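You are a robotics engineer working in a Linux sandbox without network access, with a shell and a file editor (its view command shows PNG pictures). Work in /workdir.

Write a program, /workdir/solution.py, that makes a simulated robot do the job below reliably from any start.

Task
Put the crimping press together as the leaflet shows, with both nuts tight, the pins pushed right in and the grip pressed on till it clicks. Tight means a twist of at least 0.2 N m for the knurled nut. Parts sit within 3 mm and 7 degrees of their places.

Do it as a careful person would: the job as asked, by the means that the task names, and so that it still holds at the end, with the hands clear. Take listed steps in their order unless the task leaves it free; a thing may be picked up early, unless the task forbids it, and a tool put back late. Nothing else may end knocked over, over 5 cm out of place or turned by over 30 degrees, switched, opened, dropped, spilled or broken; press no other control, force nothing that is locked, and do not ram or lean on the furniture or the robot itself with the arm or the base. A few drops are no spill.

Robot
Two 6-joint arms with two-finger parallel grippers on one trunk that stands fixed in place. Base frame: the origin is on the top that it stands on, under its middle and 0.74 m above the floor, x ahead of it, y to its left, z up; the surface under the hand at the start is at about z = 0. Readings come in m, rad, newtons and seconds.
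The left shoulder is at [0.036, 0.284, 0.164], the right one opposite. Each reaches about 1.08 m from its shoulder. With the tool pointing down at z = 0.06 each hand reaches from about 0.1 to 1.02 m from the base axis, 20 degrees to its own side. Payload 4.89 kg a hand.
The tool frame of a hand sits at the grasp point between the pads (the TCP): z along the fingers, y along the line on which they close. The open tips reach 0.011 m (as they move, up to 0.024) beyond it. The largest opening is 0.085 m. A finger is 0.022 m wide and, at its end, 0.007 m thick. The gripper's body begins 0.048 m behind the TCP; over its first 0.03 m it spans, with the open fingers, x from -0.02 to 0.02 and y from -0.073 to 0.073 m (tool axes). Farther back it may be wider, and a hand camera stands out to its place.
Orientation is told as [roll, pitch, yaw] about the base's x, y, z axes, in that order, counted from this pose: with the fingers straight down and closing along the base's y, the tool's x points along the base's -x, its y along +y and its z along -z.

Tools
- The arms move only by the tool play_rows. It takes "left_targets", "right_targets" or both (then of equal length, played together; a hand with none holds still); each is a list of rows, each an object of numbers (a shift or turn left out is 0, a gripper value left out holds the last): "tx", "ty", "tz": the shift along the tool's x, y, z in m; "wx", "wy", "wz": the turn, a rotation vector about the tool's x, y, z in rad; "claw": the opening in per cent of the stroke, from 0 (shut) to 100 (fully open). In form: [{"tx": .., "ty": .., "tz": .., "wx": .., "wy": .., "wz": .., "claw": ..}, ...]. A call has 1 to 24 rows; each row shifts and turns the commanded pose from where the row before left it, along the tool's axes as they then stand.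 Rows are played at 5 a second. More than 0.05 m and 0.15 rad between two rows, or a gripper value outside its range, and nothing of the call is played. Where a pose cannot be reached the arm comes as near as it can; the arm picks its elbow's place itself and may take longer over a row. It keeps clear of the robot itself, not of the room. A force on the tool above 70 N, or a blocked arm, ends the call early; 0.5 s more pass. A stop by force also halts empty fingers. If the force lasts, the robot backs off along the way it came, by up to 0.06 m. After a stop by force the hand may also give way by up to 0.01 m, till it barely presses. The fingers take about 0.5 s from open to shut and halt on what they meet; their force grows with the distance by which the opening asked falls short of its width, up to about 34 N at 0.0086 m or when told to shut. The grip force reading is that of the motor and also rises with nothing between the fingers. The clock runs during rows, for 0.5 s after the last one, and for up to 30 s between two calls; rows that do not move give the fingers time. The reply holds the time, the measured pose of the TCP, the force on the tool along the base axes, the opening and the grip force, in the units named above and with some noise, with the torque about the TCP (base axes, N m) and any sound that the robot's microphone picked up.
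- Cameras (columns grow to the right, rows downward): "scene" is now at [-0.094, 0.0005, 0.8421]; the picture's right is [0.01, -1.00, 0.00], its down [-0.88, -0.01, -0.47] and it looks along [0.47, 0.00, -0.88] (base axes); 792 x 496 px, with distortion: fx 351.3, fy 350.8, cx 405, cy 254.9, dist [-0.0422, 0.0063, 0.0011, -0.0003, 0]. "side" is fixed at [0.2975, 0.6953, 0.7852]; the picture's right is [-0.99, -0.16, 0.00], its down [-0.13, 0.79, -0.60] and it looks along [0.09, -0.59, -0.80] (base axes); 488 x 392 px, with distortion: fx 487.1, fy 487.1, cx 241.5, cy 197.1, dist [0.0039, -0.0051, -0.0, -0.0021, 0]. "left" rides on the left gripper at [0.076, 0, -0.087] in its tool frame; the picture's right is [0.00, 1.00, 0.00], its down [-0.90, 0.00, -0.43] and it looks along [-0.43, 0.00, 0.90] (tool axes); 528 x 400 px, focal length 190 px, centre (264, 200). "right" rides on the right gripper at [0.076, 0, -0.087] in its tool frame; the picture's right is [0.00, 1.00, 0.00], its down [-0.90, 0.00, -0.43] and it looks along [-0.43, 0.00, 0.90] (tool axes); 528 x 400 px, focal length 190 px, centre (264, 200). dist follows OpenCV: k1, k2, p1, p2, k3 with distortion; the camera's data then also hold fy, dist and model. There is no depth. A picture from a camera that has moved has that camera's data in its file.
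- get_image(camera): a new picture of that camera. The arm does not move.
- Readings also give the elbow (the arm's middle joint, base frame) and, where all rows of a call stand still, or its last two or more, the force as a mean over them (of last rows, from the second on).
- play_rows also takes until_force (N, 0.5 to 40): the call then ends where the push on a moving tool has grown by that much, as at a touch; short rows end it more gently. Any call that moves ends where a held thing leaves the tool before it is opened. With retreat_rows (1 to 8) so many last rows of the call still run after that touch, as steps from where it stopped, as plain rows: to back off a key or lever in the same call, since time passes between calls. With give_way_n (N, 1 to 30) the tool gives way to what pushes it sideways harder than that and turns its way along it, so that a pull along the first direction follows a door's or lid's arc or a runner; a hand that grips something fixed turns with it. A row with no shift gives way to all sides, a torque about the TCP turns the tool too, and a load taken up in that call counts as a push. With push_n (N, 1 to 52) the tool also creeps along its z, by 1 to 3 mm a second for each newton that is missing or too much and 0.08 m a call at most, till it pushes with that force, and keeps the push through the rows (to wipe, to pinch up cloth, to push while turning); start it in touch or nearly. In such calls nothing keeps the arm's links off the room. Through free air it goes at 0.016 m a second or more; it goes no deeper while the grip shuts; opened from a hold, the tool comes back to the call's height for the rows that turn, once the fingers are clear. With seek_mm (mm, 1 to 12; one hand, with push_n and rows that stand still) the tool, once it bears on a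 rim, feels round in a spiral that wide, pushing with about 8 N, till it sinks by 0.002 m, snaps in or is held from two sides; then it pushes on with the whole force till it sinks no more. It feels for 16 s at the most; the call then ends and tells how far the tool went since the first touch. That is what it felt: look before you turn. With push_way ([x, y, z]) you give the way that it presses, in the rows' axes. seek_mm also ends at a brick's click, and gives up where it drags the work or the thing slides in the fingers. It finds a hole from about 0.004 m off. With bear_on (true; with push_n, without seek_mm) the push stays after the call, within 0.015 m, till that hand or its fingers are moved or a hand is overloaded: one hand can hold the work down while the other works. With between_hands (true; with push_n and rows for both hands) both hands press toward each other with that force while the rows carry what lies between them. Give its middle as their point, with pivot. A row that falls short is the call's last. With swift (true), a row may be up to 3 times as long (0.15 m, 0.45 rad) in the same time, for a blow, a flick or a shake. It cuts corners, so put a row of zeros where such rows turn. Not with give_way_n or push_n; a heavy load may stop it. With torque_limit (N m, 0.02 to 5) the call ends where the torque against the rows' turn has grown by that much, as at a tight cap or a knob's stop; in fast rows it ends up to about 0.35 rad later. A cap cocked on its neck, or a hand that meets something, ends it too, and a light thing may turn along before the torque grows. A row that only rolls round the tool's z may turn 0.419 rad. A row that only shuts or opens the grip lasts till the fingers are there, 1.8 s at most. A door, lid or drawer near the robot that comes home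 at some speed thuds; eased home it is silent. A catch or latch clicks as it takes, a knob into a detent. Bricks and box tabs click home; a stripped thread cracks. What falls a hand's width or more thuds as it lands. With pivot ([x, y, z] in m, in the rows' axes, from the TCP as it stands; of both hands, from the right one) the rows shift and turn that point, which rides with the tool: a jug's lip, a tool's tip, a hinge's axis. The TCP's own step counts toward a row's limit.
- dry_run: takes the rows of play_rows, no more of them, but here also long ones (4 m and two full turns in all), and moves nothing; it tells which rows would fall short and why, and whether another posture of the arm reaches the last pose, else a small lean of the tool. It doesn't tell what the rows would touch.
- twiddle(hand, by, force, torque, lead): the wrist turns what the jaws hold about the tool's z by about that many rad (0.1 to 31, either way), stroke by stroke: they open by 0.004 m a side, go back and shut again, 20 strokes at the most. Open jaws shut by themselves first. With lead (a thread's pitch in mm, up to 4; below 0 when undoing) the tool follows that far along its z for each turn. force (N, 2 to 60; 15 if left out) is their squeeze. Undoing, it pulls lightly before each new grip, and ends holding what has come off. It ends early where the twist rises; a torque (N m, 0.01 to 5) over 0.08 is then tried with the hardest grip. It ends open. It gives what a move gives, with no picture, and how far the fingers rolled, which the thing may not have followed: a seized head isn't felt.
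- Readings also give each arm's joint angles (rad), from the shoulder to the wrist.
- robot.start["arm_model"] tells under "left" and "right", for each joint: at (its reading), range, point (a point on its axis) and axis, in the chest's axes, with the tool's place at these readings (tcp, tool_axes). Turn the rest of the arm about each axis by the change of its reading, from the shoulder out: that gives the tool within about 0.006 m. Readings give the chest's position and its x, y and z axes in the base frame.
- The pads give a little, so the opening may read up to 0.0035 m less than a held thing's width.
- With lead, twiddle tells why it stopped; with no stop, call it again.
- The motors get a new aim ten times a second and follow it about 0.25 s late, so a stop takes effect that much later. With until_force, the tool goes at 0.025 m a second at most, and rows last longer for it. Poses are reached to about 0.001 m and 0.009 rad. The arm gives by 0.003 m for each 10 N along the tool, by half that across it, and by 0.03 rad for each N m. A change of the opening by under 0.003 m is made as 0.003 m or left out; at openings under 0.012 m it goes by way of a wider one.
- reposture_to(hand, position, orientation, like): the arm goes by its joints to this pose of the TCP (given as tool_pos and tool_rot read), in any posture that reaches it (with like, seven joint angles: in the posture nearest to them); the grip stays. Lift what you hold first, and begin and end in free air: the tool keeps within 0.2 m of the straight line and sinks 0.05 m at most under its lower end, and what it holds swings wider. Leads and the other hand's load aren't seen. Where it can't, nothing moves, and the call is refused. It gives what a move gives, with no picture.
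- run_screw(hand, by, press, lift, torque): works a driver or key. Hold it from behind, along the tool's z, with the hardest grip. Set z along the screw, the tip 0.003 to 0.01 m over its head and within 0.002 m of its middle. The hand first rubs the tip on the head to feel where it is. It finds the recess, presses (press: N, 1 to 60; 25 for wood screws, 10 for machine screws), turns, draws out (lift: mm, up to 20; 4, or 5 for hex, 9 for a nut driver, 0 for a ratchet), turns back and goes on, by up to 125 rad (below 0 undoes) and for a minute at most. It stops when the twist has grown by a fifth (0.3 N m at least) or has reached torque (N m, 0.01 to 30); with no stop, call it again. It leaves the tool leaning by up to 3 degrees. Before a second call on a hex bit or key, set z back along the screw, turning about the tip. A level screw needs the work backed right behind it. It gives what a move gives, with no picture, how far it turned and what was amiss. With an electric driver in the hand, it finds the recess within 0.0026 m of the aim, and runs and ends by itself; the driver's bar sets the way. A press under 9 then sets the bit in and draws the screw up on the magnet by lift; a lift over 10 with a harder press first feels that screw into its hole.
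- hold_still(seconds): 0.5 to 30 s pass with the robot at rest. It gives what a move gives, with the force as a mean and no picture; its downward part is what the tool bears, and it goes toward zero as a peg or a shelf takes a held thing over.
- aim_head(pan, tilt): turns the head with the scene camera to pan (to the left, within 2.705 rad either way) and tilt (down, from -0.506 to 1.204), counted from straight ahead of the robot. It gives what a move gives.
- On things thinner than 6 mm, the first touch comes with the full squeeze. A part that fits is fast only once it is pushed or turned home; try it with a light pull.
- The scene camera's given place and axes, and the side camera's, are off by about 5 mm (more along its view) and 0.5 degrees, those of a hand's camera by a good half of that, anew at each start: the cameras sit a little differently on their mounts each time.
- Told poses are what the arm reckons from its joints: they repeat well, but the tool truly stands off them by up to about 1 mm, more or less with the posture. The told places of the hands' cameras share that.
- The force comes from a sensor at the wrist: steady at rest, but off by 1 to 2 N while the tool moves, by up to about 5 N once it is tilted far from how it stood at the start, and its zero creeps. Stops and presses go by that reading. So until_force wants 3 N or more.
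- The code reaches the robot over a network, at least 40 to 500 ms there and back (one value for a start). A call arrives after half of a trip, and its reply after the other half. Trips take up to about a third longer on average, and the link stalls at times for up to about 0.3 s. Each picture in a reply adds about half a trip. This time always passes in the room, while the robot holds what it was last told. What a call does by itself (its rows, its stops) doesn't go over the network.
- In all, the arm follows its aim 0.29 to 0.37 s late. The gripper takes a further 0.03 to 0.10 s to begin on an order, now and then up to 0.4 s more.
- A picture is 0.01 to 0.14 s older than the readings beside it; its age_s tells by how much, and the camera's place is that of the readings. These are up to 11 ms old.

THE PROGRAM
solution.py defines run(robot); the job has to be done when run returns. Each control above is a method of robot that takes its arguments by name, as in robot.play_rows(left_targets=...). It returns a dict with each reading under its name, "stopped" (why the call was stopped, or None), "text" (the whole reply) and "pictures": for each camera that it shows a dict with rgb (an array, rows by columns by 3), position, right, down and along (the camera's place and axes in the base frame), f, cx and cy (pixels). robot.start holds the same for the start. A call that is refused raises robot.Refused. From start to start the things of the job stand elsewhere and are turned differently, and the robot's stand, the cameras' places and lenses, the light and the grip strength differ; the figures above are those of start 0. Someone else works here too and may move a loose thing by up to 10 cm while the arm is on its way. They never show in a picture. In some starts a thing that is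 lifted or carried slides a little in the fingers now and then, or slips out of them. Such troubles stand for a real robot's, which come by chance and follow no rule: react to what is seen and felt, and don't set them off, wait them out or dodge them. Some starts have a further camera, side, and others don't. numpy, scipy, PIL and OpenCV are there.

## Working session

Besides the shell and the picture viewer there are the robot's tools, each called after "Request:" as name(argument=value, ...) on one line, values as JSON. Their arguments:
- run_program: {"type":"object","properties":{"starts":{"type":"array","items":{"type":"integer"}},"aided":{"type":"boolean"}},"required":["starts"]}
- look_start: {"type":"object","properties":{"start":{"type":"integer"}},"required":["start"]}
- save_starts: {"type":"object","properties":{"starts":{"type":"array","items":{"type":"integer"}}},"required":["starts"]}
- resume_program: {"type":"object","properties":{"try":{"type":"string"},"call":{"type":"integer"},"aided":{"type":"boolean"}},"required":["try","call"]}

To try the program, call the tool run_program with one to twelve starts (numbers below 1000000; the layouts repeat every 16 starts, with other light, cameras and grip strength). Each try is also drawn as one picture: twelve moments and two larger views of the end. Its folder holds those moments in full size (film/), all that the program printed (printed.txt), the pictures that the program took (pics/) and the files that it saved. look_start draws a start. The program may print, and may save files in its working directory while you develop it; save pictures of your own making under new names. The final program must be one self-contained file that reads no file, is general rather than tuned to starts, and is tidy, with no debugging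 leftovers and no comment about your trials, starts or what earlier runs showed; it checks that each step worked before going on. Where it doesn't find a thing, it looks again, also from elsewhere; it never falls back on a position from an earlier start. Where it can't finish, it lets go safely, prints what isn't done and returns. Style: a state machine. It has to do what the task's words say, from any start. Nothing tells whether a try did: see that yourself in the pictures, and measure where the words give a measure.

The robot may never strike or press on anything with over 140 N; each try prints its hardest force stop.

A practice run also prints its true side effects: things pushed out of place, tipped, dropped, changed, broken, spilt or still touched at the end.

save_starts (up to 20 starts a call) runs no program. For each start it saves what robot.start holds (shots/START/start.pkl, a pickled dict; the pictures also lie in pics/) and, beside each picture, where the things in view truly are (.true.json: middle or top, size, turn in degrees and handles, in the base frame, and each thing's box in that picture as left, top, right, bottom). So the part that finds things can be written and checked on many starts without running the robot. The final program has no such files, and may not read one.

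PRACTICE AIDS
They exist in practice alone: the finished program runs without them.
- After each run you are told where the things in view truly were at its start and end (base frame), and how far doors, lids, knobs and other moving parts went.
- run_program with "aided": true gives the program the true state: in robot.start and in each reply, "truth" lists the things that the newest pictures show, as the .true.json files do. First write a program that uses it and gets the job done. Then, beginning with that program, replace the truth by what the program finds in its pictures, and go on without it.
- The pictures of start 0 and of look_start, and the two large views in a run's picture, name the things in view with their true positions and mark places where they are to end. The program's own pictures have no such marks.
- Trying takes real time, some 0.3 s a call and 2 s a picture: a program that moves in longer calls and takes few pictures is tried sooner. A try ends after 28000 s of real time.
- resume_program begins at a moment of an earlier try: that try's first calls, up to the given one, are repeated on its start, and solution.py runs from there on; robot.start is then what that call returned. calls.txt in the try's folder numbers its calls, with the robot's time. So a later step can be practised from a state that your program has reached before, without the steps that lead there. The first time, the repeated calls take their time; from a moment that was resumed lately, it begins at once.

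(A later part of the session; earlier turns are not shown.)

```bash
cd /workdir && cat src/20_kit.py src/25_steps.py src/30_hand.py
```

```text
# ---------------------------------------------------------------- the kit
# Press frame: origin on the table under the middle between the posts, x away from the robot, y to its left.

BOARD_TOP, BASE_TOP, SHOULDER, STUD_TOP = 9.0, 33.0, 125.0, 156.0
POST_Y, DIE_PIN_X = 76.0, -26.0
LEVER_RISE = 20 * DEG
SIDES = (1, -1)


def rail(side, inner, lead_in, zs):
    outline = [(-18, 28), (18, 28), (18, inner), (-15, inner), (-18, inner + lead_in)]
    return slab([(x, side * y) for x, y in outline], 2, zs)


POSTS = Shape([box((18, 25), (-28, 28), (BASE_TOP, 41.6))]
              + [rail(s, 12.6, 2.2, (38.5, 41.6)) for s in SIDES]
              + [rail(s, 18.6, 2.2, (BASE_TOP, 38.5)) for s in SIDES]
              + [rod(7, BASE_TOP, SHOULDER, shift(y=s * POST_Y)) for s in SIDES]
              + [rod(3.9, SHOULDER, STUD_TOP, shift(y=s * POST_Y)) for s in SIDES], spacing=3.0)
BASE = Shape([box((-58, 42), (-100, 100), (BOARD_TOP, BASE_TOP))] + POSTS.pieces,
             [(np.array([DIE_PIN_X, 0, BASE_TOP]), Z, 4.2)], spacing=3.0)
BOARD = Shape([box((-110, 180), (-380, 380), (0, BOARD_TOP))], spacing=8.0)
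HOLDERS = Shape([box((129, 157), (160, 250), (BOARD_TOP, 55)),
                 box((104, 126), (-203, -164), (BOARD_TOP, 26)), box((108, 122), (-168, -164), (26, 33)),
                 slab([(-202, BOARD_TOP), (-222, BOARD_TOP), (-222, 36), (-202, 29)], 0, (108, 122)),
                 box((20, 24), (-184, -166), (BOARD_TOP, 23)), box((48, 52), (-184, -166), (BOARD_TOP, 23))])
ROOM = Shape([slab([(202, 0), (352, 266), (362, 266), (410, 0)], 1, (-212, 212)),
              box((405, 500), (-750, 1200), (0, 1500)), box((-700, 500), (-750, -645), (0, 1500))], spacing=100.0)
TABLE = Shape([box((-700, 500), (-750, 1200), (-50, 0))], spacing=100.0)

Site = namedtuple('Site', 'centre closing width depths cost')
Site.__doc__ = 'A place to grip a part; the finger tips reach past its centre by one of the depths.'


class Kind:
    """One sort of part.  Round ones are turned about their z axis, which is up in the leaflet."""

    def __init__(self, name, colour, shape, sites, lies_on, round_=True, flips=(), count=1, homes=()):
        self.name, self.colour, self.shape, self.sites = name, colour, shape, sites
        self.round, self.count, self.homes = round_, count, homes
        self.symmetries = [np.eye(4)] + [pose(shape.middle) @ turn(np.pi * a) @ pose(-shape.middle) for a in flips]
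        self.sure, self.plain = (0.05, 0.15) if colour == 'steel' else (0.12, 0.25)
        self.leeway = 21 if colour == 'steel' else 15 if shape.radius > 26 else 8
        self.downs = [self.resting_side(side) for side in lies_on]
        self.rest = self.downs[0][0]

    def resting_side(self, side):
        """The way down when the part lies on that side, and the turn after which it looks the same again."""
        faces = ConvexHull(self.shape.corners - self.shape.middle).equations
        down = max(faces[faces[:, :3] @ side > 0.9], key=lambda face: face[3])[:3]
        if self.round and abs(down[2]) > 0.99:
            return down, 0
        return down, np.pi if any(S[:3, :3] @ down @ down > 0.9 for S in self.symmetries[1:]) or (
            self.round and len(self.symmetries) > 1) else 2 * np.pi


def band(z, radius, depths, cost=0.0):
    return Site(z * Z, Y, 2 * radius, depths, cost)


def bore(radius, *heights):
    """Rims of a bore along z; the first height is that of a face that looks up."""
    return [(z * Z, s * Z, radius) for z, s in zip(heights, SIDES)]


def ball(radius, z):
    return lathe([(radius * np.cos(a), z + radius * np.sin(a)) for a in np.linspace(-0.9, np.pi / 2, 10)], sides=24)


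def head_shape():
    cheek = [(-21, 14), (21, 14), (21, 32.5), (13, 40), (-13, 40), (-21, 32.5)]
    return Shape([box((-15.4, 15.4), (-92, 92), (0, 14)), box((-7.4, 7.4), (16.5, 21), (14, 32)),
                  slab([(-16.7, 14), (-37, 14), (-37, 39.3), (-16.7, 32)], 0, (-7.4, 7.4))]
                 + [slab(cheek, 0, (s * 7.4, s * 15.4)) for s in SIDES],
                 [(np.array([0, s * POST_Y, z]), n, 4.3) for s in SIDES for z, n in ((14, Z), (0, -Z))]
                 + [(np.array([s * 15.4, 0, 27.2]), s * X, 4.5) for s in SIDES])


DIE = Kind('anvil die', 'dark', Shape([box((-18, 18), (-18, 18), (0, 5)), box((-18, 18), (-12, 12), (5, 22))]),
           [Site(16 * Z, Y, 24, (5.5, 4), 0), Site(12 * Z, X, 36, (6, 3), 2)], [-Z, Z, X, Y], False, [Z])
DIE_PIN = Kind('die pin', 'brass', Shape([rod(4, 0, 14), rod(7, 14, 32)], spacing=1.5), [band(25, 7, (6, 4)), band(29, 7, (4,), 3)],
               [X, Z, -Z], homes=[shift(143, 180, 41)])
SEAT = Kind('spring seat', 'dark', Shape([rod(12, 0, 12)], bore(7.1, 12, 0), 1.5),
            [band(6, 12, (4.2, 2.5, 7))], [-Z, X], flips=[X], count=2)
SPRING = Kind('return spring', 'red', Shape([rod(10.3, 0.7, 39.3)], bore(7.7, 39.3, 0.7)),
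              [band(32, 10.5, (6, 3)), band(8, 10.5, (6, 3), 1), band(20, 10.5, (7,), 1)], [-Z, X], flips=[X], count=2)
BUSH = Kind('guide bush', 'brass', Shape([rod(13, 0, 4), lathe([(9.5, 4), (9.5, 18.5), (8.3, 20)])], bore(7.1, 20, 0), 1.5),
            [band(13, 9.5, (7.2, 4)), band(2, 13, (6, 3), 3)], [-Z, Z, X], count=2)
RAM = Kind('ram plate', 'red',
           Shape([box((-15, 15), (-92, 92), (0, 16))],
                 [(np.array([0, s * POST_Y, z]), n, 9.7 if s else 6.1) for s in (-1, 0, 1) for z, n in ((16, Z), (0, -Z))]),
           [Site(np.array([0, y, 8]), X, 30, (6, 3), abs(y) / 15) for y in (0, 15, -15, 35, -35)]
           + [Site(8 * Z, Z, 16, (6,), 3)], [-Z, X], False, [X, Y, Z])
PUNCH = Kind('crimping punch', 'steel',
             Shape([lathe([(2.3, 0), (5.9, 8), (5.9, 40)]), lathe([(9, 40), (9, 49), (8, 50)])], spacing=1.5),
             [band(45, 9, (4, 6.5)), band(24, 6, (4, 7), 3)], [-Z, Z, X])
CAP = Kind('thrust cap', 'dark', Shape([rod(12.8, 0, 12), rod(6, 12, 31)], [(0 * Z, -Z, 9.3)], 1.5),
           [band(23, 6, (9, 5)), band(6, 12.8, (4.2, 2.5, 8), 1)], [-Z, Z, X])
HEAD = Kind('press head', 'green', head_shape(),
            [Site(np.array([0, y, 24]), X, 30.8, (14, 8), abs(y) / 8) for y in (0, 8, -8)]
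            + [Site(np.array([0, y, 7]), X, 30.8, (5,), 4) for y in (35, -35)]
            + [Site(np.array([0, -8, 26]), Y, 58, (9,), 3), Site(20 * Z, Z, 40, (6,), 4)],
            [-Z, X, -X], False)
NUT = Kind('knurled nut', 'brass', Shape([rod(8, 0, 4), rod(12.8, 4, 15)], bore(4.1, 15, 0), 1.5),
           [band(9, 12.9, (5.5, 3, 8)), band(6.5, 12.9, (3,), 4)], [-Z, Z, X], count=2)
LEVER = Kind('cam lever', 'steel',
             Shape([rod(16, -7, 7, swing(Z, X)), rod(4.5, 15, 115, swing(Z, -Y))],
                   [(np.array([s * 7, 1.05, -2.85]), s * X, 4.3) for s in SIDES]),
             [Site(-y * Y, X, 9, (5, 3), abs(y - 52) / 20) for y in (52, 62, 75)]
             + [Site(0 * Z, X, 14, (5,), 4), Site(-40 * Y, Z, 9, (3,), 4)]
             + [Site(-60 * Y, unit(X + s * Z), 9, (3,), 4) for s in SIDES], [X, -X], False,
             homes=[shift(115, -185, 29) @ turn(-LEVER_RISE * X)])
PIVOT_PIN = Kind('pivot pin', 'brass', Shape([lathe([(1.8, 0), (3.3, 1.3), (4, 3.5), (4, 36)]), rod(9, 36, 52)], spacing=1.5),
                 [band(45, 9, (5, 3, 7)), band(48, 9, (5, 3), 0.5)], [X, Z],
                 homes=[shift(56, -175, 25) @ swing(Z, -X), shift(49.7, -175, 35.9) @ turn(-110 * DEG * Y)])
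GRIP = Kind('grip', 'dark', Shape([rod(8.8, 0, 21), ball(12.7, 29.5)], [(0 * Z, -Z, 4.7)], 1.5),
            [band(9, 9, (5, 3)), band(29.5, 12.8, (6, 9), 1)], [-Z, X])
KINDS = (DIE, DIE_PIN, SEAT, SPRING, BUSH, RAM, PUNCH, CAP, HEAD, NUT, LEVER, PIVOT_PIN, GRIP)
SEARCH_ORDER = ([RAM], [HEAD], [SPRING], [BUSH, NUT, DIE_PIN, PIVOT_PIN], [DIE, SEAT, CAP, GRIP], [LEVER], [PUNCH])


# ---------------------------------------------------------------- the leaflet

def lean_of(T):
    """The angle between the fingers and straight down."""
    return np.arccos(np.clip(-T[..., 2, 2], -1, 1))


def variants(kind, T, step=15):
    """The poses in which a part looks just as it does in T."""
    spins = np.arange(0, 360, step) if kind.round else [0]
    return np.array([T @ S @ turn(a * DEG * Z) for S in kind.symmetries for a in spins])


class Step:
    """A part's place in the press frame, the way in which it goes there, and over how long a run.

    It meets a rim at the start of the run, and at the further distances `rims` from its place.  It may be
    let go `drop` short of its place, and held with the tool up to `lean` off the vertical.  One with `slack`
    bears that far short of its place, and is screwed or clicked home afterwards.
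    """

    slant = 0.0

    def __init__(self, kind, place, run, rims=(), way=-Z, drop=0.0, lean=100 * DEG, push=6.0, slack=0.0):
        self.kind, self.place, self.run, self.way, self.entries = kind, place, run, way, (run, *rims)
        self.drop, self.lean, self.push, self.slack = drop, lean, push, slack

    def tilt_of(self, T):
        """How far a part in that pose has to be tipped for this step."""
        return np.arccos(np.clip((variants(self.kind, T)[:, 2, :3] @ self.place[2, :3]).max(), -1, 1))

    def places(self, frame, tool):
        """The poses in which the part may be let go, when the tool has that pose in the part's frame."""
        return variants(self.kind, frame @ self.place)


class Rest(Step):
    """Setting a part down on one of its sides, in order to take it anew.  It may be let go aslant, to tip on to that side."""

    slant = 35 * DEG

    def __init__(self, kind, spot, down):
        super().__init__(kind, swing(down, -Z) @ pose(-kind.shape.middle), 15, drop=6, lean=62 * DEG)
        self.spot, self.is_upright = spot, kind.round and abs(down[2]) > 0.99
        self.is_steady = not self.is_upright or kind not in (PUNCH, DIE_PIN, PIVOT_PIN)

    def aslant(self, place, tool):
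        """The place, tipped so that the tool leans less, and standing on the ground."""
        fingers = (place @ tool)[:3, 2]
        tipped = [turn(a * unit(cross(fingers, 1e-6 * X - Z))) @ place for a in np.arange(0, 51, 5) * DEG]
        heights = [-apply(T, self.kind.shape.corners)[:, 2].min() for T in tipped]
        k = max(0, min(np.argmax(heights) - 3, round(angle(fingers, -Z) / (5 * DEG)) - 6))
        return shift(z=heights[k]) @ tipped[k]

    def places(self, frame, tool):
        level = variants(self.kind, self.place, 360 if self.is_upright else 15)
        tipped = [self.aslant(place, tool) for place in level[lean_of(level @ tool) < self.lean + self.slant]]
        return np.reshape([frame @ self.spot @ turn(yaw * DEG * Z) @ T for T in tipped for yaw in range(0, 360, 30)], (-1, 4, 4))


def on_posts(kind, z, **more):
    return [Step(kind, shift(0, s * POST_Y, z), STUD_TOP - z, [SHOULDER - z], **more) for s in SIDES]


PIVOT_Z = 152.2
LEVER_PLACE = shift(z=PIVOT_Z + 3) @ turn(-LEVER_RISE * X)
LEAFLET = [Step(DIE, shift(z=BASE_TOP), 39, way=X, lean=25 * DEG, push=7),
           Step(DIE_PIN, shift(DIE_PIN_X, 0, 19), 14, push=20),
           *on_posts(SEAT, 33, drop=62),
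           *on_posts(SPRING, 45, drop=45),
           *on_posts(BUSH, 85, drop=10),
           Step(RAM, shift(z=89), STUD_TOP - 89, [SHOULDER - 89, 16], lean=15 * DEG),
           Step(PUNCH, shift(z=64.5), 40, drop=12),
           Step(CAP, shift(z=107.5), 7),
           Step(HEAD, shift(z=SHOULDER), STUD_TOP - SHOULDER, lean=15 * DEG),
           *on_posts(NUT, 139, slack=7.5),
           Step(LEVER, LEVER_PLACE, 24, push=4),
           Step(PIVOT_PIN, shift(20.6, 0, PIVOT_Z) @ swing(Z, -X), 36, way=X, push=7),
           Step(GRIP, LEVER_PLACE @ shift(y=-94.5) @ swing(Z, -Y), 21, way=LEVER_PLACE[:3, 1], slack=3)]


# ---------------------------------------------------------------- the robot's own shape

STROKE = 85.2
CAMERA = shift(76, 0, -87) @ turn(-0.4445 * Y) @ turn(np.pi / 2 * Z)
POLE_BALLS = np.linspace((-15, 0, 0, 45), (-60, 0, 850, 45), 26)
HAND_BALLS = np.array([(79, 0, -97, 22), (55, 0, -110, 12), (-42, 0, -101, 28), (0, 0, -105, 42), (0, 0, -140, 42)], float)
ROUGH_HAND = np.vstack([HAND_BALLS, [(0, y, z, r) for s in SIDES for y, z, r in ((s * 35, -65, 35), (s * 45, -10, 22))]])


def tip_reach(opening):
    """How far the finger tips lie beyond the TCP."""
    return np.sqrt(57.15 ** 2 - (opening / 2 - 6) ** 2) - 32.9


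def pad(opening, side):
    tip = tip_reach(opening)
    return box((-11, 11), side * (opening / 2 + np.array([0.2, 6.8])), (tip - 37.5, tip))


@functools.lru_cache(None)
def hand_pieces(opening):
    y, tip = opening / 2, tip_reach(opening)
    knuckle = (60 + 8 * np.sqrt(opening / STROKE), -63 - 0.3 * opening)
    outlines = [(9.5, [(y + 6, tip - 7), (y + 12, tip - 7), (y + 13.5, tip - 40), (y + 6, tip - 40)]),
                (14, [(y + 2, tip - 38), (y + 13, tip - 38), (y + 29, tip - 45), (y + 22, tip - 53), (y + 2, tip - 48)]),
                (12, [(y + 29, tip - 45), (y + 19, tip - 50), (knuckle[0] - 14, knuckle[1] - 4), knuckle]),
                (19.5, [(y + 2, tip - 46), (y + 13, tip - 50), (20, -82), (7, -80)])]
    pieces = [slab([(-22, -48), (22, -48), (41, -70), (38, -95), (-38, -95), (-41, -70)], 0, (-18, 18))]
    for s in SIDES:
        pieces += [pad(opening, s)] + [slab([(s * a, b) for a, b in outline], 0, (-half, half)) for half, outline in outlines]
    return pieces


@functools.lru_cache(None)
def hand_shape(opening):
    return Shape(hand_pieces(opening), spacing=100.0)


WRIST = Shape([rod(42, -260, -90), box((-68, 100), (-24, 24), (-122, -76))], spacing=100.0)


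@functools.lru_cache(None)
def hand_balls(opening):
    """The hand as rows of x, y, z, radius; the rough parts behind the fingers get some slack."""
    points = np.vstack([skin_of(corners, 4.0 if corners[:, 2].min() > -35 else 7.0) for corners in hand_pieces(opening)])
    return np.vstack([np.c_[points, np.where(points[:, 2] < tip_reach(opening) - 39, 1.5, 0.0)], HAND_BALLS])


def balls_along(capsules, step=35.0):
    ends = np.array([[(*a, r), (*b, r)] for a, b, r in capsules])
    counts = (np.linalg.norm(ends[:, 1] - ends[:, 0], axis=1) / step).astype(int) + 1
    return np.vstack([a + np.outer(np.arange(n + 1) / n, b - a) for (a, b), n in zip(ends, counts)])


def gap_between(a, b):
    return (cdist(a[:, :3], b[:, :3]) - a[:, 3:] - b[:, 3]).min()


class Linkage:
    """Kinematics of one arm, elbow up, from the robot's own description of it."""

    def __init__(self, model, chest):
        points = chest + 1000 * np.array(model['point'])
        self.foot = points[0] * (1, 1, 0)
        self.height = points[1][2]
        self.upper, self.fore, self.wrist, self.flange = 425.0, 392.0, 100.0, 242.0
        self.offset = 134.0 * np.sign(-self.foot[1])
        self.ranges = np.array(model['range'])
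        self.spin_sign = -np.sign(np.array(model['tool_axes'])[2] @ model['axis'][-1])

    def frame(self, pan):
        return np.array([np.cos(pan), np.sin(pan), 0]), np.array([-np.sin(pan), np.cos(pan), 0])

    def solve(self, T, strict=True):
        """Pan, lift, bend and the wrist's nod, cock and spin for a tool pose, or None."""
        centre = T[:3, 3] - self.flange * T[:3, 2] - self.foot
        if np.hypot(*centre[:2]) < abs(self.offset) + 15:
            return None
        pan = heading(centre) - np.arcsin(self.offset / np.hypot(*centre[:2]))
        ahead, across = self.frame(pan)
        cock = np.arcsin(T[:3, 2] @ across)
        if abs(cock) > 1.2:
            return None
        link = unit(cross(T[:3, 2], across))
        first = centre - self.wrist * link
        out, up = first @ ahead, first[2] - self.height
        cosine = (out ** 2 + up ** 2 - self.upper ** 2 - self.fore ** 2) / (2 * self.upper * self.fore)
        bend = np.arccos(np.clip(cosine, -1, 1))
        lift = np.arctan2(out, up) - np.arctan2(self.fore * np.sin(bend), self.upper + self.fore * np.cos(bend))
        nod = np.arctan2(link[2], link @ ahead)
        spin = np.arctan2(-T[:3, 1] @ link, -T[:3, 0] @ link)
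        joints = np.array([pan, lift, 0, bend, lift + bend + nod, np.pi / 2, spin])
        inside = (joints > self.ranges[:, 0] + 0.05) & (joints < self.ranges[:, 1] - 0.05)
        if strict and not (bend > 0.3 and inside[[0, 1, 3, 4, 6]].all()):
            return None
        return np.array([pan, lift, bend, nod, cock, spin])

    def axes(self, pan, nod, cock, spin):
        return (turn(pan * Z) @ turn(-nod * Y) @ turn(cock * X) @ hanging(spin))[:3, :3]

    def links(self, T, posture):
        """Balls that fill the shoulder and upper arm, the forearm, and the wrist."""
        pan, lift, bend, nod = posture[:4]
        ahead, across = self.frame(pan)
        inward = across * np.sign(self.offset)
        shoulder = self.foot + self.height * Z
        elbow = shoulder + self.upper * (np.sin(lift) * ahead + np.cos(lift) * Z)
        first = elbow + self.fore * (np.sin(lift + bend) * ahead + np.cos(lift + bend) * Z)
        centre = T[:3, 3] - self.flange * T[:3, 2]
        link = np.cos(nod) * ahead + np.sin(nod) * Z
        root = [(self.foot + 20 * Z, self.foot + 60 * Z, 68), (self.foot + 60 * Z, shoulder + 20 * Z, 60),
                (shoulder + 38 * inward, shoulder + 158 * inward, 60), (shoulder + 138 * inward, elbow + 138 * inward, 50)]
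        fore = [(elbow + 27 * inward, elbow + 147 * inward, 56), (elbow + 7 * inward, first + 7 * inward, 40)]
        wrist = [(first - 13 * inward, first + 127 * inward, 40), (centre - 120 * link, centre, 40),
                 (centre - 20 * T[:3, 2], centre + 100 * T[:3, 2], 40)]
        return balls_along(root), balls_along(fore), balls_along(wrist)

    def sweep(self, A, B):
        """Tool poses from A to B, swung round the arm's foot, or None if either is out of reach."""
        a, b = self.solve(A, strict=False), self.solve(B)
        if a is None or b is None:
            return None
        ends = [np.r_[heading(T[:3, 3] - self.foot), np.hypot(*(T[:3, 3] - self.foot)[:2]), T[2, 3], q[[0, 3, 4, 5]]]
                for T, q in ((A, a), (B, b))]
        poses = []
        for way, out, z, *wrist in np.linspace(*ends, 41):
            poses.append(pose(self.foot + (out * np.cos(way), out * np.sin(way), z), self.axes(*wrist)))
        need = max(max(distance(p, q) / 46, np.linalg.norm(turn_of(inverse(p) @ q)) / 0.14) for p, q in zip(poses, poses[1:]))
        count = int(40 * need) + 1
        return [pose(self.foot + (out * np.cos(way), out * np.sin(way), z), self.axes(*wrist))
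                for way, out, z, *wrist in np.linspace(*ends, count + 1)[1:]]
```

```bash
cd /workdir && cat src/40_world.py src/55_find.py
```

```text
# ---------------------------------------------------------------- what stands where

class Thing:
    """One part, with its pose as last seen."""

    def __init__(self, kind, T, flat=True):
        self.kind, self.shape, self.pose, self.flat = kind, kind.shape, T, flat
        self.fitted, self.way_out = False, None

    @property
    def centre(self):
        return apply(self.pose, self.shape.middle)

    @property
    def marks(self):
        """Some points on its surface."""
        return apply(self.pose, self.shape.skin[::len(self.shape.skin) // 30, :3])


class World:
    """The press frame, and the parts that are in no hand."""

    def __init__(self, frame, feet):
        self.frame, self.feet = frame, feet
        self.things, self.in_hand, self.refuted = [], [], []

    def lacks(self, kind):
        return kind.count - sum(t.kind is kind for t in self.things + self.in_hand)

    def loose(self, kinds=KINDS):
        return [t for t in self.things if t.kind in kinds and not t.fitted]

    def forget(self, thing):
        """A part is not where it was thought to be."""
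        self.things.remove(thing)
        self.refuted.append(thing)

    def least_share(self, kind, T):
        """How well a part has to show in a pose to be believed; better where it has been sought in vain."""
        return kind.plain if any(t.kind is kind and distance(t.pose, T) < 25 for t in self.refuted) else kind.sure

    def bodies(self, skip=()):
        fixtures = [(shape, self.frame) for shape in (BASE, BOARD, HOLDERS, ROOM, TABLE) if shape not in skip]
        return fixtures + [(t.shape, t.pose) for t in self.things if t not in skip]

    def gap(self, balls, skip=(), least=30.0):
        """How near the balls come to anything, up to least."""
        columns = np.ascontiguousarray(balls.T)
        low, high = (columns[:3] - columns[3]).min(1), (columns[:3] + columns[3]).max(1)
        for shape, T in self.bodies(skip):
            middle = T[:3, :3] @ shape.middle + T[:3, 3]
            if np.maximum(low - middle, middle - high).max() < shape.radius + least:
                least = shape.gap(T, columns.T, least)
        return least

    def ground(self, points):
        """The height of the table, the board or the base under the points."""
        local = apply(inverse(self.frame), points)[..., :2]
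        on = [((local > low[:2]) & (local < high[:2])).all(-1) for low, high in (BASE.bounds[0], BOARD.bounds[0])]
        return np.select(on, (BASE_TOP, BOARD_TOP), 0.0)

    def is_open(self, points):
        """Which points lie over the table, and not under the robot or the leaflet."""
        x, y, _ = np.moveaxis(apply(inverse(self.frame), points), -1, 0)
        beside = np.min([np.linalg.norm((points - foot)[..., :2], axis=-1) for foot in self.feet], 0) > 80
        return beside & (x < 400) & (abs(y) < 640) & ((x < 200) | (abs(y) > 215))

    def board_edge(self, point):
        """The outward direction of the board's nearest edge, and the distance from it."""
        local, (low, high) = apply(inverse(self.frame), point), BOARD.bounds[0]
        beyond = np.r_[(local - high)[:2], (low - local)[:2]]
        return self.frame[:3, :3] @ (X, Y, -X, -Y)[beyond.argmax()], abs(beyond.max())

    def dropped(self, shape, T):
        """The pose let down on to the ground."""
        skin = placed(T, shape.skin)[:, :3]
        return shift(z=(self.ground(skin) - skin[:, 2]).max()) @ T

    def gap_to_rest(self, kind, T):
        """How far a part floats over the fixtures (above 0) or is sunk in them; 0 in its holder."""
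        if any(distance(T, self.frame @ home) < 15 for home in kind.homes):
            return 0.0
        return self.gap(placed(T, kind.shape.skin), self.things)


# ---------------------------------------------------------------- finding the kit and its parts

CELL = 3.0
PLAN = np.stack(np.mgrid[-60:750:CELL, -660:660:CELL, :1], -1)[:, :, 0]


def bar_peaks(plan, length, width, yaws, count):
    """The places where a bar of that size fits a plan view best: (share of it filled, pose) pairs."""
    half = int(np.hypot(length, width) / 2 / CELL) + 5
    around = CELL * np.stack(np.mgrid[-half:half + 1, -half:half + 1, :1], -1)[:, :, 0]
    scores = []
    for yaw in yaws:
        x, y, _ = np.moveaxis(apply(turn(-yaw * Z), around), 2, 0)
        outside = np.maximum(abs(x) - length / 2, abs(y) - width / 2)
        inner, rim = outside < 0, (outside > 4) & (outside < 14)
        scores.append(cv2.filter2D(np.float32(plan), -1, inner / inner.sum() - 0.7 * rim / rim.sum(),
                                   borderType=cv2.BORDER_CONSTANT))
    best, peaks = np.max(scores, 0), []
    for _ in range(count):
        i, j = np.unravel_index(best.argmax(), best.shape)
        peaks.append((best[i, j], pose(PLAN[i, j]) @ turn(yaws[np.argmax([s[i, j] for s in scores])] * Z)))
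        cv2.circle(best, (int(j), int(i)), int(max(18, length / 3) / CELL), -1, -1)
    return peaks


def find_base(shot):
    """The press frame, to about a centimetre, from the green of the base in the head camera's picture; or None."""
    local = (PLAN + BASE_TOP * Z - 1000 * shot['position']) @ np.stack([shot['right'], shot['down'], shot['along']], 1)
    lens = np.array([[shot['f'], 0, shot['cx']], [0, shot.get('fy', shot['f']), shot['cy']], [0, 0, 1]])
    pixels = cv2.projectPoints(local.reshape(-1, 3), np.zeros(3), np.zeros(3), lens, shot.get('dist'))[0]
    green = sample(colour_cues(shot['rgb'])['green'], pixels.reshape(*PLAN.shape[:2], 2)) * (local[..., 2] > 0)
    share, T = bar_peaks(green, 104, 200, np.arange(-60, 61, 2) * DEG, 1)[0]
    return T @ shift(x=10) if share > 0.4 else None


def set_by_pads(pictures):
    """Shift a camera's mount till its hand's own finger pads show where they are; gives the sightings of the pads."""
    mount, shifts = pictures[0].mount, lattice(1.5, 9, 9, 12)
    fingers = Shape([pad(pictures[0].opening, s) for s in SIDES])

    def sightings(offset):
        estimate = Estimate(pose(offset), (1, 1, 1, 0.004, 0.004, 0.004))
        return [Sighting(p, fingers, estimate, None, p.tool) for p in pictures]

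    def fit(offset):
        seen = sightings(offset)
        adjust(seen, [seen[0].estimate], (2, 2))
        return agreement(seen)[0]

    support = sum(s.support(shifts) for s in sightings(0 * Z))
    mount.change(np.r_[-max(shifts[np.argsort(-support)[:16]], key=fit) @ mount.about[:3, :3], 0, 0, 0])
    return sightings(0 * Z)


def calibrate(frame, pictures):
    """Fit the press frame and the cameras' mounts to the base, the board and each hand's own finger pads."""
    mounts = list(dict.fromkeys(p.mount for p in pictures))
    pads = [sighting for mount in mounts for sighting in set_by_pads([p for p in pictures if p.mount is mount])]
    guesses, shifts = [frame @ turn(yaw * DEG * Z) for yaw in (-2, 0, 2)], lattice(2.5, 26, 26, 0)
    scores = np.array([sum(Sighting(p, BASE, Estimate(T)).support(shifts, every=5) for p in pictures) for T in guesses])
    k, j = np.unravel_index(scores.argmax(), scores.shape)
    base = Estimate(pose(shifts[j]) @ guesses[k], (10, 10, 0.3, 1e-3, 1e-3, 0.1))
    sightings = [Sighting(p, BASE, base) for p in pictures]
    board = [Sighting(p, BOARD, base, [(BASE, base.pose)], weight=0.3) for p in pictures]
    adjust(sightings + board + pads, [base] + mounts, (5, 4, 3, 2, 2))
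    return base.pose if agreement(sightings)[1] > 0.1 else None


class Guess(namedtuple('Guess', 'evidence share kind pose flat')):
    """A pose in which a part may lie; the share is its evidence for each pixel of its edges."""

    @property
    def centre(self):
        return apply(self.pose, self.kind.shape.middle)


FLAT, FREE = (5, 5, 0.4, 0.004, 0.004, 0.3), (5, 5, 4, 0.25, 0.25, 0.3)


def strongest(guesses):
    return max(guesses, key=lambda guess: guess.evidence)


def overlap(a, b):
    """Whether two parts, or guesses of them, take the same room."""
    inner = 0.75 * a.kind.shape.skin[::3] + 0.25 * np.r_[a.kind.shape.middle, 0]
    return b.kind.shape.gap(b.pose, placed(a.pose, inner), 1.0) < 0


def is_within(spot, guess):
    return np.linalg.norm(placed(guess.pose, guess.kind.shape.skin)[:, :2] - spot[:2], axis=1).min() < 7


class Finder:
    """Finds parts in a set of pictures."""

    def __init__(self, world, pictures):
        self.world, self.pictures = world, pictures
        for picture in pictures:
            picture.wood = [(BOARD, world.frame)]

    def views_of(self, centre, skip, count=4):
        """The nearest pictures that show a place, each with the bodies that may stand in the way."""
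        bodies = self.world.bodies([TABLE, BOARD, *skip])
        around, views = centre + lattice(8, 8, 8, 0), []
        for p in sorted(self.pictures, key=lambda p: np.linalg.norm(p.pose[:3, 3] - centre)):
            if len(views) < count and p.shows(around, bodies).mean() > 0.5:
                views.append(p)
        return views, bodies

    def spots(self, kind, count):
        """Where the pictures agree on something of that kind's colour and size that is not yet accounted for."""
        low, high = kind.shape.corners.min(0), kind.shape.corners.max(0)
        length = (high - low).max()
        ground = self.world.ground(PLAN)
        heights = (8, 25, 46) if kind is PUNCH else (12,)
        votes, weights = np.zeros((2, len(heights)) + ground.shape)
        for p in self.pictures:
            known = p.cover(p.bodies + self.world.bodies([TABLE, BOARD, BASE]) + [(POSTS, self.world.frame)])
            open_ = 1 - np.float32(cv2.dilate(known, np.ones((5, 5), np.uint8)))
            cue = p.cues[kind.colour] * (1 - p.cover([(BASE, self.world.frame)]) if kind.colour in ('green', 'steel') else 1)
            for k, height in enumerate(heights):
                local = apply(inverse(p.pose), PLAN + (ground + height)[..., None] * Z)
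                pixels = p.project(local)
                weight = sample(open_, pixels) * (250 / np.linalg.norm(local, axis=2)) ** 3
                votes[k] += weight * sample(np.float32(cue), pixels)
                weights[k] += weight
        plans = votes / (weights + 0.12) * self.world.is_open(PLAN)
        if length > 100:
            return [T for share, T in bar_peaks(plans[0], length, 30 if kind.colour != 'steel' else 14,
                                                np.arange(0, 180, 3) * DEG, 2) if share > 0.1]
        return [T for share, T in bar_peaks(np.mean(plans, 0) + np.max(plans, 0), 22, 22, [0], count) if share > 0.2]

    def rest_poses(self, kind, spot, usual):
        """The usual, or the other, ways in which a part may lie over a spot: (pose, spread) pairs."""
        shape, centre = kind.shape, spot[:3, 3]
        outward, gap = self.world.board_edge(centre)
        found = []
        for k, (down, period) in enumerate(kind.downs):
            level = swing(down, -Z)
            if shape.radius > 60:
                long_axis = heading(level[:3, :3] @ Y)
                yaws = heading(spot[:3, 0]) - long_axis + np.add.outer(np.arange(0, period, np.pi), [-0.04, 0, 0.04]).ravel()
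            else:
                yaws = np.arange(0, period, 18 * DEG) if period else [0.0]
            leans = (0, 18, 36) if gap < 18 and k == 0 and shape.radius < 30 else (0,)
            for yaw, lean in itertools.product(yaws, [lean for lean in leans if usual == (k + lean == 0)]):
                T = pose(centre) @ turn(cross(Z, outward) * lean * DEG) @ turn(yaw * Z) @ level @ pose(-shape.middle)
                if lean or gap > 18:
                    found.append((self.world.dropped(shape, T), FREE if lean else FLAT))
                else:
                    found += [(shift(z=z - apply(T, shape.corners)[:, 2].min()) @ T, FLAT) for z in (0, BOARD_TOP)]
        return found

    def refine(self, kind, T, spread, views, bodies):
        estimate = Estimate(T, spread, pose(apply(T, kind.shape.middle)))
        sightings = [Sighting(p, kind.shape, estimate, bodies) for p in views]
        adjust(sightings, [estimate], (3, 2) if spread is FLAT else (5, 3, 3, 2))
        evidence, share = agreement(sightings, kind.colour)
        trust = (1 - 0.1 * (spread is FREE)) * (1 - 0.1 * np.clip(abs(self.world.gap_to_rest(kind, estimate.pose)) - 1.5, 0, 6))
        return Guess(evidence * trust, share * trust, kind, estimate.pose, spread is FLAT)

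    def identify(self, kind, guesses, views, span, tries=3):
        """The best pose for a kind among guesses that lie close together."""
        shifts, ranked = lattice(max(2, span / 6), span, span, 0), []
        for T, spread in guesses:
            support = sum(Sighting(p, kind.shape, Estimate(T), None).support(shifts, kind.colour, 3) for p in views[0][:3])
            ranked.append((-support.max(), len(ranked), pose(shifts[support.argmax()]) @ T, spread))
        return strongest(self.refine(kind, T, spread, *views) for _, _, T, spread in sorted(ranked)[:tries])

    def examine(self, kinds, spot, skip=()):
        """For each kind, its best pose at a spot.  Other ways to lie are tried where the usual one fits badly."""
        centre = spot[:3, 3] * (1, 1, 0)
        views = self.views_of(centre + (self.world.ground(centre) + 14) * Z, skip)
        if not views[0]:
            return []
        found = {}
        for usual in (True, False):
            for kind in kinds:
                guess = self.identify(kind, self.rest_poses(kind, spot, usual), views, kind.leeway, 2 if usual else 4)
                found[kind] = strongest([guess, found.get(kind, guess)])
            best = strongest(found.values())
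            found[best.kind] = strongest([best, self.refine(best.kind, best.pose, FREE, *views)])
            if best.share > 0.55 and found[best.kind] is best:
                break
        return list(found.values())

    def at_home(self, kind, skip=()):
        """The best pose for a part in its holder, where it may also have tipped."""
        homes = [self.world.frame @ home for home in kind.homes]
        views = (self.views_of(apply(homes[0], kind.shape.middle) + 10 * Z, [HOLDERS, *skip])[0],
                 self.world.bodies([TABLE, BOARD, *skip]))
        return strongest(self.refine(kind, home, FREE if k else FLAT, *views) for k, home in enumerate(homes))

    def search(self, kinds):
        """Add the parts of these kinds that the world lacks and that the pictures show."""
        world = self.world
        for kind in [k for k in kinds if k.homes and world.lacks(k)]:
            guess = self.at_home(kind)
            if guess.share > world.least_share(kind, guess.pose):
                world.things.append(Thing(kind, guess.pose, guess.flat))
        for group in SEARCH_ORDER:
            wanted = [k for k in group if k in kinds and world.lacks(k)]
            if not wanted:
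                continue
            places = []
            for spot in self.spots(wanted[0], sum(map(world.lacks, wanted)) + (6 if PUNCH in wanted else 2)):
                if not any(is_within(spot[:3, 3], g) for place in places for g in place if g.share > 0.45):
                    places.append(self.examine(wanted, spot))
                if sum(strongest(place).share > 0.45 for place in places if place) >= sum(map(world.lacks, wanted)):
                    break
            self.assign(wanted, [place for place in places if place])

    def assign(self, kinds, places):
        """Give each lacking part the place that makes the best whole."""
        world, apart = self.world, []
        for place in sorted(places, key=lambda place: -strongest(place).evidence):
            if not any(overlap(strongest(place), strongest(other)) for other in apart):
                apart.append(place)
        slots = [k for k, kind in enumerate(kinds) for _ in range(world.lacks(kind))]
        worth = np.array([[max(place[k].share, 0) * (place[k].evidence / max(strongest(place).evidence, 1)) for k in slots]
                          for place in apart]).reshape(-1, len(slots))
        for i, j in zip(*linear_sum_assignment(worth, maximize=True)):
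            guess = apart[i][slots[j]]
            if guess.share > world.least_share(guess.kind, guess.pose) and not any(overlap(guess, thing) for thing in world.things):
                world.things.append(Thing(guess.kind, guess.pose, guess.flat))
```

```bash
cd /workdir && cat src/65_plan.py src/70_watch.py
```

```text
# ---------------------------------------------------------------- choosing grasps and views

Hold = namedtuple('Hold', 'cost tool width')
Grasp = namedtuple('Grasp', 'cost arm hold pick opening delivery')
Delivery = namedtuple('Delivery', 'cost place short')
Delivery.__doc__ = "The part's pose in its place, and how far short of it the hand has to let go."
BACK_OFF, LET_GO = 58.0, 7.0


def lean_cost(T, less=0.0):
    """Upright is best; a lean that lowers the camera is worst."""
    lean = np.maximum(lean_of(T) - less, 0)
    return 2 * lean + 3 * lean ** 2 + 2 * np.clip(-T[..., 2, 0], 0, lean)


@functools.lru_cache(None)
def holds_of(kind):
    """Tool poses in the part's frame; those of a round part count for any turn about its axis."""
    holds = []
    for site in kind.sites:
        first = -Z if abs(site.closing[2]) < 0.1 else unit(cross(site.closing, Y))
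        for closing in [site.closing] + [-site.closing] * (not kind.round):
            level = pose(site.centre, np.column_stack([cross(closing, first), closing, first]))
            depths = [(depth, 0.6 * k) for k, depth in enumerate(site.depths)] + [(2.0, 4.0)]
            offsets = [(0, 0)] + [(s * offset, cost) for offset, cost in ((5.5, 1.4), (8, 5)) for s in SIDES]
            for pitch, (depth, shallow), (offset, aside) in itertools.product(np.arange(-170, 181, 10), depths, offsets):
                tool = level @ turn(pitch * DEG * Y) @ shift(offset, 0, depth - tip_reach(site.width))
                holds.append(Hold(site.cost + shallow + aside, tool, site.width))
    return holds


@functools.lru_cache(None)
def hold_is_sound(kind, k):
    """Whether only the pads touch the part."""
    hold = holds_of(kind)[k]
    return kind.shape.gap(inverse(hold.tool), hand_balls(round(hold.width + 2)), 1.0) > 0.2


def tightness(gap):
    return max(4.0 - gap, 0) ** 2 / 3


class Planner:
    """Chooses the arm, the hold and the poses that take a part to a place."""

    def __init__(self, rig):
        self.rig, self.world = rig, rig.world

    def arm_cost(self, arm, T):
        """How awkward a tool pose is for an arm; None where it cannot take it."""
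        room, own = arm.arm_gaps(T, arm.neighbours(parked=True))
        if min(room, own) < arm.MARGIN + 3 or any(distance(T, B) < 60 and twist(T, B) < 0.25 for B in arm.barred):
            return None
        return max(45 - own, 0) / 12 + max(abs(arm.linkage.solve(T)[5]) - 2.0, 0) * 3

    def delivery(self, arm, step, hold):
        """The best way to bring a part so held to its place; or None."""
        world, best = self.world, None
        way = world.frame[:3, :3] @ step.way
        places = step.places(world.frame, hold.tool)
        tools = places @ hold.tool
        costs = lean_cost(tools) + 1.2 * (1 + tools[:, :3, 0] @ world.frame[:3, 0])
        for k in np.argsort(costs):
            if best and costs[k] >= best.cost:
                break
            ends = [pose(-back * way) @ tools[k] for back in (step.drop, step.run + 10)]
            awkward = [self.arm_cost(arm, T) for T in ends] if lean_of(tools[k]) <= step.lean + 0.01 else [None]
            if None in awkward:
                continue
            gap, short = 9.0, None
            for back in np.r_[np.arange(step.run + 10, step.drop, -8), np.arange(step.drop, 0, -2), 0]:
                here = world.gap(placed(pose(-back * way) @ tools[k], hand_balls(round(hold.width + LET_GO))), least=5.0)
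                if here < (0.8 if back <= 0 or back > step.drop else 2.0):
                    break
                gap, short = min(gap, here), back
            if short is not None and short <= step.drop:
                cost = costs[k] + max(awkward) + short / 20 + tightness(gap) / 3
                if not best or cost < best.cost:
                    best = Delivery(cost, places[k], short)
        return best

    def pick_cost(self, thing, hold, pick):
        """The cost and the opening for taking a thing at a tool pose; or None."""
        options = []
        for spare in (11, 6):
            balls, gap = hand_balls(round(hold.width + spare)), 4.0
            for back in (0, 7, 15, 25, BACK_OFF):
                near = placed(pick @ shift(z=-back), balls)
                gap = min(self.world.gap(near, [thing], gap), thing.shape.gap(thing.pose, near, gap) + 1.0)
                if gap < 1.2:
                    break
            else:
                options.append((tightness(gap) + (11 - spare) / 5, hold.width + spare))
                if gap > 3:
                    break
        return min(options, default=None)

    def candidates(self, thing, step, arms):
        """Ways to take a thing, (least cost, cost of the pick's pose, arm, number of the hold, tool pose), best first."""
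        kind, world = thing.kind, self.world
        holds = holds_of(kind)
        tools = np.array([hold.tool for hold in holds])
        picks = variants(kind, thing.pose)[:, None] @ tools
        finals = variants(kind, world.frame @ step.place)[:, None] @ tools
        tips = np.array([box((-11, 11), np.array([-10, 10]) + hold.width / 2 * np.array([-1, 1]), [tip_reach(hold.width)])
                         for hold in holds])
        tips = tips @ picks[..., :3, :3].swapaxes(2, 3) + picks[..., None, :3, 3]
        possible = ((lean_of(picks) < 62 * DEG) & (lean_of(finals).min(0) < step.lean + step.slant + 0.01)
                    & ((tips[..., 2] - world.ground(tips)).min(2) > 1.2))
        costs = []
        for arm in arms:
            away = (thing.centre - arm.linkage.foot) * (1, 1, 0)
            cost = (np.array([hold.cost for hold in holds]) + 1.3 * lean_cost(picks) + np.linalg.norm(away) / 200
                    + 0.6 * (1 + picks[..., :3, 0] @ unit(away + 300 * X)))
            if len(arms) == 1:
                cost = cost + 1.5 * np.linalg.norm(picks[..., :3, :3] - arm.aim[:3, :3], axis=(2, 3))
            costs.append(np.where(possible, cost, np.inf))
        floor = np.array(costs) + lean_cost(finals, step.slant).min(0)
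        for a, v, k in zip(*np.unravel_index(np.argsort(floor, None)[:np.isfinite(floor).sum()], floor.shape)):
            if hold_is_sound(kind, k):
                yield floor[a, v, k], costs[a][v, k], arms[a], k, picks[v, k]

    def grasp(self, thing, step, arms=None, ceiling=40.0):
        """The cheapest grasp of a thing that serves a step; or None."""
        best, deliveries, blocked, patience = None, {}, set(), 60
        for floor, cost, arm, k, pick in self.candidates(thing, step, arms or self.rig.arms):
            if floor > (best.cost - 0.2 if best else ceiling) or not patience:
                break
            hold, bearing = holds_of(thing.kind)[k], (arm, *np.r_[pick[:3, :3].ravel() * 20, pick[:3, 3] / 15].round())
            if bearing in blocked or deliveries.get((arm, k), True) is None:
                continue
            awkward = [self.arm_cost(arm, T) for T in (pick, pick @ shift(z=-BACK_OFF), shift(z=35) @ pick)]
            if None in awkward:
                blocked.add(bearing)
                continue
            patience -= best is not None
            taking = self.pick_cost(thing, hold, pick)
            if not taking or best and floor + max(awkward) + taking[0] > best.cost:
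                continue
            if (arm, k) not in deliveries:
                deliveries[arm, k] = self.delivery(arm, step, hold)
            if deliveries[arm, k]:
                cost += max(awkward) + taking[0] + deliveries[arm, k].cost
                if cost < (best.cost if best else ceiling):
                    best = Grasp(cost, arm, hold, pick, taking[1], deliveries[arm, k])
        return best

    def rests(self, thing, step):
        """Ways to set a part down on a free spot of the board, those that turn it most as the step needs it first."""
        kind, world = thing.kind, self.world

        def merit(spot):
            centre = (world.frame @ spot)[:3, 3]
            room = world.gap(np.array([[*centre + 20 * Z, 0.0]]), [thing, BOARD, TABLE], 200.0) - kind.shape.radius
            return min(room, 60) - abs(spot[0, 3] - 10) / 10 - np.linalg.norm(centre - thing.centre) / 25

        spots = sorted((shift(x, y, BOARD_TOP) for x in range(-70, 101, 20) for y in range(-330, 331, 20)), key=merit)
        other_spot = next(spot for spot in spots[::-1] if distance(spot, spots[-1]) > 120)
        rests = [Rest(kind, spot, down) for down, _ in kind.downs for spot in (spots[-1], other_spot)]
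        return sorted((rest for rest in rests if rest.is_steady), key=lambda rest: step.tilt_of(rest.place))

    def options(self, things, step):
        """Things and steps with a ceiling for their cost: straight to the place if that is easy, else by way of a rest."""
        yield from ((thing, step, 16.0) for thing in things)
        for thing in things:
            rests = self.rests(thing, step)
            better = [rest for rest in rests if step.tilt_of(rest.place) < step.tilt_of(thing.pose) - 40 * DEG]
            yield from ((thing, way, 40.0) for way in better + [step] + rests[len(better):])

    def views(self, arm, marks, earlier, near, ranges, bodies):
        """Tool poses from which the camera sees some points well and from another side than the earlier eyes, best first."""
        options, centre = [], marks.mean(0)
        for yaw, slant in itertools.product(np.arange(0, 360, 20) * DEG, np.array([8, 25, 42, 55, 68]) * DEG):
            sight = np.sin(slant) * np.array([np.cos(yaw), np.sin(yaw), 0]) - np.cos(slant) * Z
            shown = in_sight(marks, centre - max(ranges) * sight, bodies).mean()
            alike = sum(max(55 * DEG - angle(sight, centre - eye), 0) for eye in earlier)
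            for reach in ranges if shown > 0.2 else ():
                T = pose(centre - reach * sight) @ hanging(yaw, 20 * DEG - slant) @ pose(-CAMERA[:3, 3])
                options.append((twist(T, near) + 9 * alike + reach / 60 + 2 * abs(slant - 36 * DEG) - 8 * shown, T))
        for _, T in sorted(options, key=lambda option: option[0]):
            awkward = self.arm_cost(arm, T)
            if awkward is not None and awkward < 2.4:
                yield T


# ---------------------------------------------------------------- watching the work

# Places of the left camera in the press frame, with the tool's yaw and pitch in degrees; the right ones mirror them.
SURVEY = [(170, 300, 290, 0, 0), (20, 330, 290, 0, 10), (-100, 250, 290, 0, 25), (-20, 90, 290, 0, 20),
          (90, 110, 290, 0, 0), (-10, 70, 270, -90, 0), (-90, 0, 220, 0, -10)]
WIDER_SURVEY = [(-110, 140, 240, -40, 30), (-60, 300, 230, 0, 35), (40, 470, 250, 30, 15), (200, 450, 240, 0, 10),
                (230, 290, 230, -20, 15), (110, 200, 230, 0, 0), (130, 110, 260, -90, 10), (-50, 170, 250, -90, 0)]
LOCAL = (1.2, 1.2, 0.01, 1e-4, 1e-4, 0.003)
GRIPPED, SLID = (0.3, 0.1, 0.05, 0.003, 0.003, 0.003), (3, 0.2, 3, 0.02, 0.1, 0.02)


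class Watch:
    """Takes pictures and keeps the world in step with them."""

    def __init__(self, rig, planner):
        self.rig, self.world, self.planner = rig, rig.world, planner

    def look(self, arm):
        picture = arm.look()
        picture.wood = [(BOARD, self.world.frame)]
        return picture

    def look_from(self, arm, poses):
        """A list with the picture from the first of the tool poses to which there is a way; else an empty one."""
        for T in itertools.islice((T for T in poses if arm.hand_gap(T, arm.opening) > 14), 6):
            way = arm.route(arm.aim, T, arm.opening)
            if way:
                with contextlib.suppress(OutOfReach):
                    arm.follow(way, rest=2)
                    return [self.look(arm)]
        return []

    def look_at(self, arm, marks, eyes, ranges=(160, 200, 260), skip=(), near=None):
        """As look_from, for a view of some points from another side than that of the eyes."""
        bodies = self.world.bodies([TABLE, BOARD, *skip]) + arm.other.screen
        return self.look_from(arm, self.planner.views(arm, marks, eyes, arm.aim if near is None else near, ranges, bodies))

    def look_round(self, arm, marks, count, **more):
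        """Pictures of some points from several sides; by the other arm where this one finds no view."""
        pictures = []
        for looker in (arm, arm.other):
            for _ in range(0 if pictures else count):
                looker.other.park()
                pictures += self.look_at(looker, marks, [p.eye for p in pictures], **more)
        arm.other.park()
        return pictures

    def survey(self, round_):
        """Pictures of the whole work area; each round looks from other places."""
        pictures = []
        aside = turn(2.4 * round_ * Z)[:3, 0] * 45 * (round_ > 1)
        for arm, side in zip(self.rig.arms, SIDES):
            arm.other.park()
            for x, y, z, yaw, pitch in WIDER_SURVEY if round_ % 2 else SURVEY:
                eye = self.world.frame @ pose(aside + (x, side * y, z)) @ hanging(side * yaw * DEG, pitch * DEG)
                pictures += self.look_from(arm, [shift(z=up) @ eye @ pose(-CAMERA[:3, 3]) for up in (0, 50, 100)])
        return pictures

    def refit(self, thing, pictures):
        """The best guess of a loose thing's pose, near the one that it had."""
        views = pictures, self.world.bodies([TABLE, BOARD, thing])
        finder = Finder(self.world, pictures)
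        guesses = [finder.identify(thing.kind, [(thing.pose, spread)], views, span, 1)
                   for spread in ([FLAT, FREE] if len(pictures) > 1 else [FLAT]) for span in (0, 8)]
        if any(distance(thing.pose, self.world.frame @ home) < 25 for home in thing.kind.homes):
            guesses.append(finder.at_home(thing.kind, [thing]))
        return max(guesses, key=lambda g: g.evidence * (1 - min(np.linalg.norm(g.centre - thing.centre) / 25, 0.2)))

    def update(self, pictures):
        """Forget the loose things that are no longer where they were, and find those that are lacking."""
        finder = Finder(self.world, pictures)
        for thing in self.world.loose():
            views = [p for p in finder.views_of(thing.centre + 4 * Z, [thing])[0] if np.linalg.norm(p.eye - thing.centre) < 330]
            if views:
                guess = self.refit(thing, views)
                if guess.share < thing.kind.sure / 2 or np.linalg.norm(guess.centre - thing.centre) > 4:
                    note('gone', thing.kind.name, thing.centre, round(guess.share, 2), guess.centre)
                    self.world.things.remove(thing)
        finder.search(KINDS)

    def local_frame(self, picture, focus, others=()):
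        """The press frame, set right across the line of sight to a place: free of the errors of the arm."""
        world = self.world
        frame = Estimate(world.frame, LOCAL, pose(focus) @ swing(Z, focus - picture.eye))
        members = [(BASE, world.frame, BASE)] + [(t.shape, t.pose, t) for t in world.things if t.fitted]
        sightings = [Sighting(picture, shape, frame, world.bodies([TABLE, BOARD, key]) + list(others), offset=inverse(world.frame) @ T)
                     for shape, T, key in members]
        adjust(sightings, [frame], (3, 2, 2))
        note('frame', round(agreement(sightings)[1], 2), apply(frame.pose @ inverse(world.frame), focus) - focus, turn_of(frame.pose @ inverse(world.frame)) * 1000)
        return frame.pose

    def hold_fits(self, arm, pictures, tools):
        """The held part's pose in the tool frame as it was gripped and as it may have slid, each with its evidence.

        The tools are the holding hand's pose as each picture has it.
        """
        kind, pinch = arm.held.kind, shift(z=tip_reach(arm.opening) - 6)
        bodies = self.world.bodies([TABLE, BOARD])

        def sightings(T, spread=None):
            estimate = Estimate(T, spread, pinch)
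            return [Sighting(p, kind.shape, estimate, bodies + (arm.screen if k else []), tool)
                    for k, (p, tool) in enumerate(zip(pictures, tools))]

        def fit(T, spread):
            seen = sightings(T, spread)
            adjust(seen, [seen[0].estimate], (3, 2, 2))
            return Guess(*agreement(seen, kind.colour), kind, seen[0].estimate.pose, False)

        shifts, starts = lattice(1.2, 12, 0, 12), []
        for tilt in np.arange(-30, 31, 3) * DEG:
            T = pinch @ turn(tilt * Y) @ inverse(pinch) @ arm.held_at
            support = sum(s.support(shifts, kind.colour, 2) for s in sightings(T))
            starts.append((support.max(), pose(shifts[support.argmax()]) @ T))
        best = sorted(starts, key=lambda start: start[0])[-2:]
        return fit(arm.held_at, GRIPPED), strongest(fit(T, SLID) for T in [arm.held_at] + [T for _, T in best])

    def measure_hold(self, arm, doubt):
        """Look at the held part and the press, with the other arm too where the part seems to have slid.

        Gives the press frame and the part's pose in the tool frame.
        """
        picture, part = self.look(arm), (arm.held.shape, arm.pose @ arm.held_at)
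        centre = apply(part[1], arm.held.shape.middle)
        frame = self.local_frame(picture, centre, [part])
        firm, slid = self.hold_fits(arm, [picture], [picture.tool])
        corners = arm.held.shape.corners
        drift = np.linalg.norm(picture.pixels(apply(picture.tool @ slid.pose, corners)) - picture.pixels(apply(part[1], corners)), axis=1)
        note('in hand', round(firm.evidence), round(slid.evidence), round(firm.share, 2), round(slid.share, 2), 'drift', round(drift.mean(), 1), off(arm.held_at, slid.pose))
        if not doubt and (drift.mean() < 1.2 or slid.evidence < 1.5 * firm.evidence + 8):
            return frame, firm.pose
        for witness in self.look_at(arm.other, Thing(arm.held.kind, part[1]).marks, [picture.eye], (190, 230, 280)):
            tool = self.local_frame(witness, centre, [part] + arm.screen) @ inverse(frame) @ picture.tool
            firm, slid = self.hold_fits(arm, [picture, witness], [picture.tool, tool])
            note('witness', round(firm.evidence), round(slid.evidence), round(firm.share, 2), round(slid.share, 2), off(arm.held_at, slid.pose))
        arm.other.park()
        if max(firm.share, slid.share) < arm.held.kind.sure:
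            raise Trouble(f'the {arm.held.kind.name} does not show in the hand')
        return frame, slid.pose if slid.evidence > firm.evidence + (0.1 if doubt else 0.3) * abs(firm.evidence) else firm.pose

    def check(self, thing, step, pictures):
        """How far short of its place a part is seen, and how well it shows there."""
        frames = [self.local_frame(picture, thing.centre) for picture in pictures]
        bodies, place = self.world.bodies([TABLE, BOARD, thing]), inverse(self.world.frame) @ thing.pose

        def sightings(back):
            T = pose(-back * step.way) @ place
            estimate = Estimate(T, (0.7, 0.7, 0.7, 0.01, 0.01, 0.01), shift(*T[:3, 3]))
            return [Sighting(p, thing.shape, estimate, bodies, frame) for p, frame in zip(pictures, frames)]

        def fit(back):
            seen = sightings(back)
            adjust(seen, [seen[0].estimate], (3, 2, 2))
            return *agreement(seen, thing.kind.colour), (place - seen[0].estimate.pose)[:3, 3] @ step.way

        backs = np.arange(-3, step.run + 1, 1.0)
        support = sum(s.support(-np.outer(backs, step.way), thing.kind.colour) for s in sightings(0))
        there, elsewhere = fit(0), fit(backs[support.argmax()])
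        note('check', np.round(there, 2), np.round(elsewhere, 2))
        _, share, short = elsewhere if elsewhere[0] > 1.25 * there[0] + 5 else there
        return short, share
```

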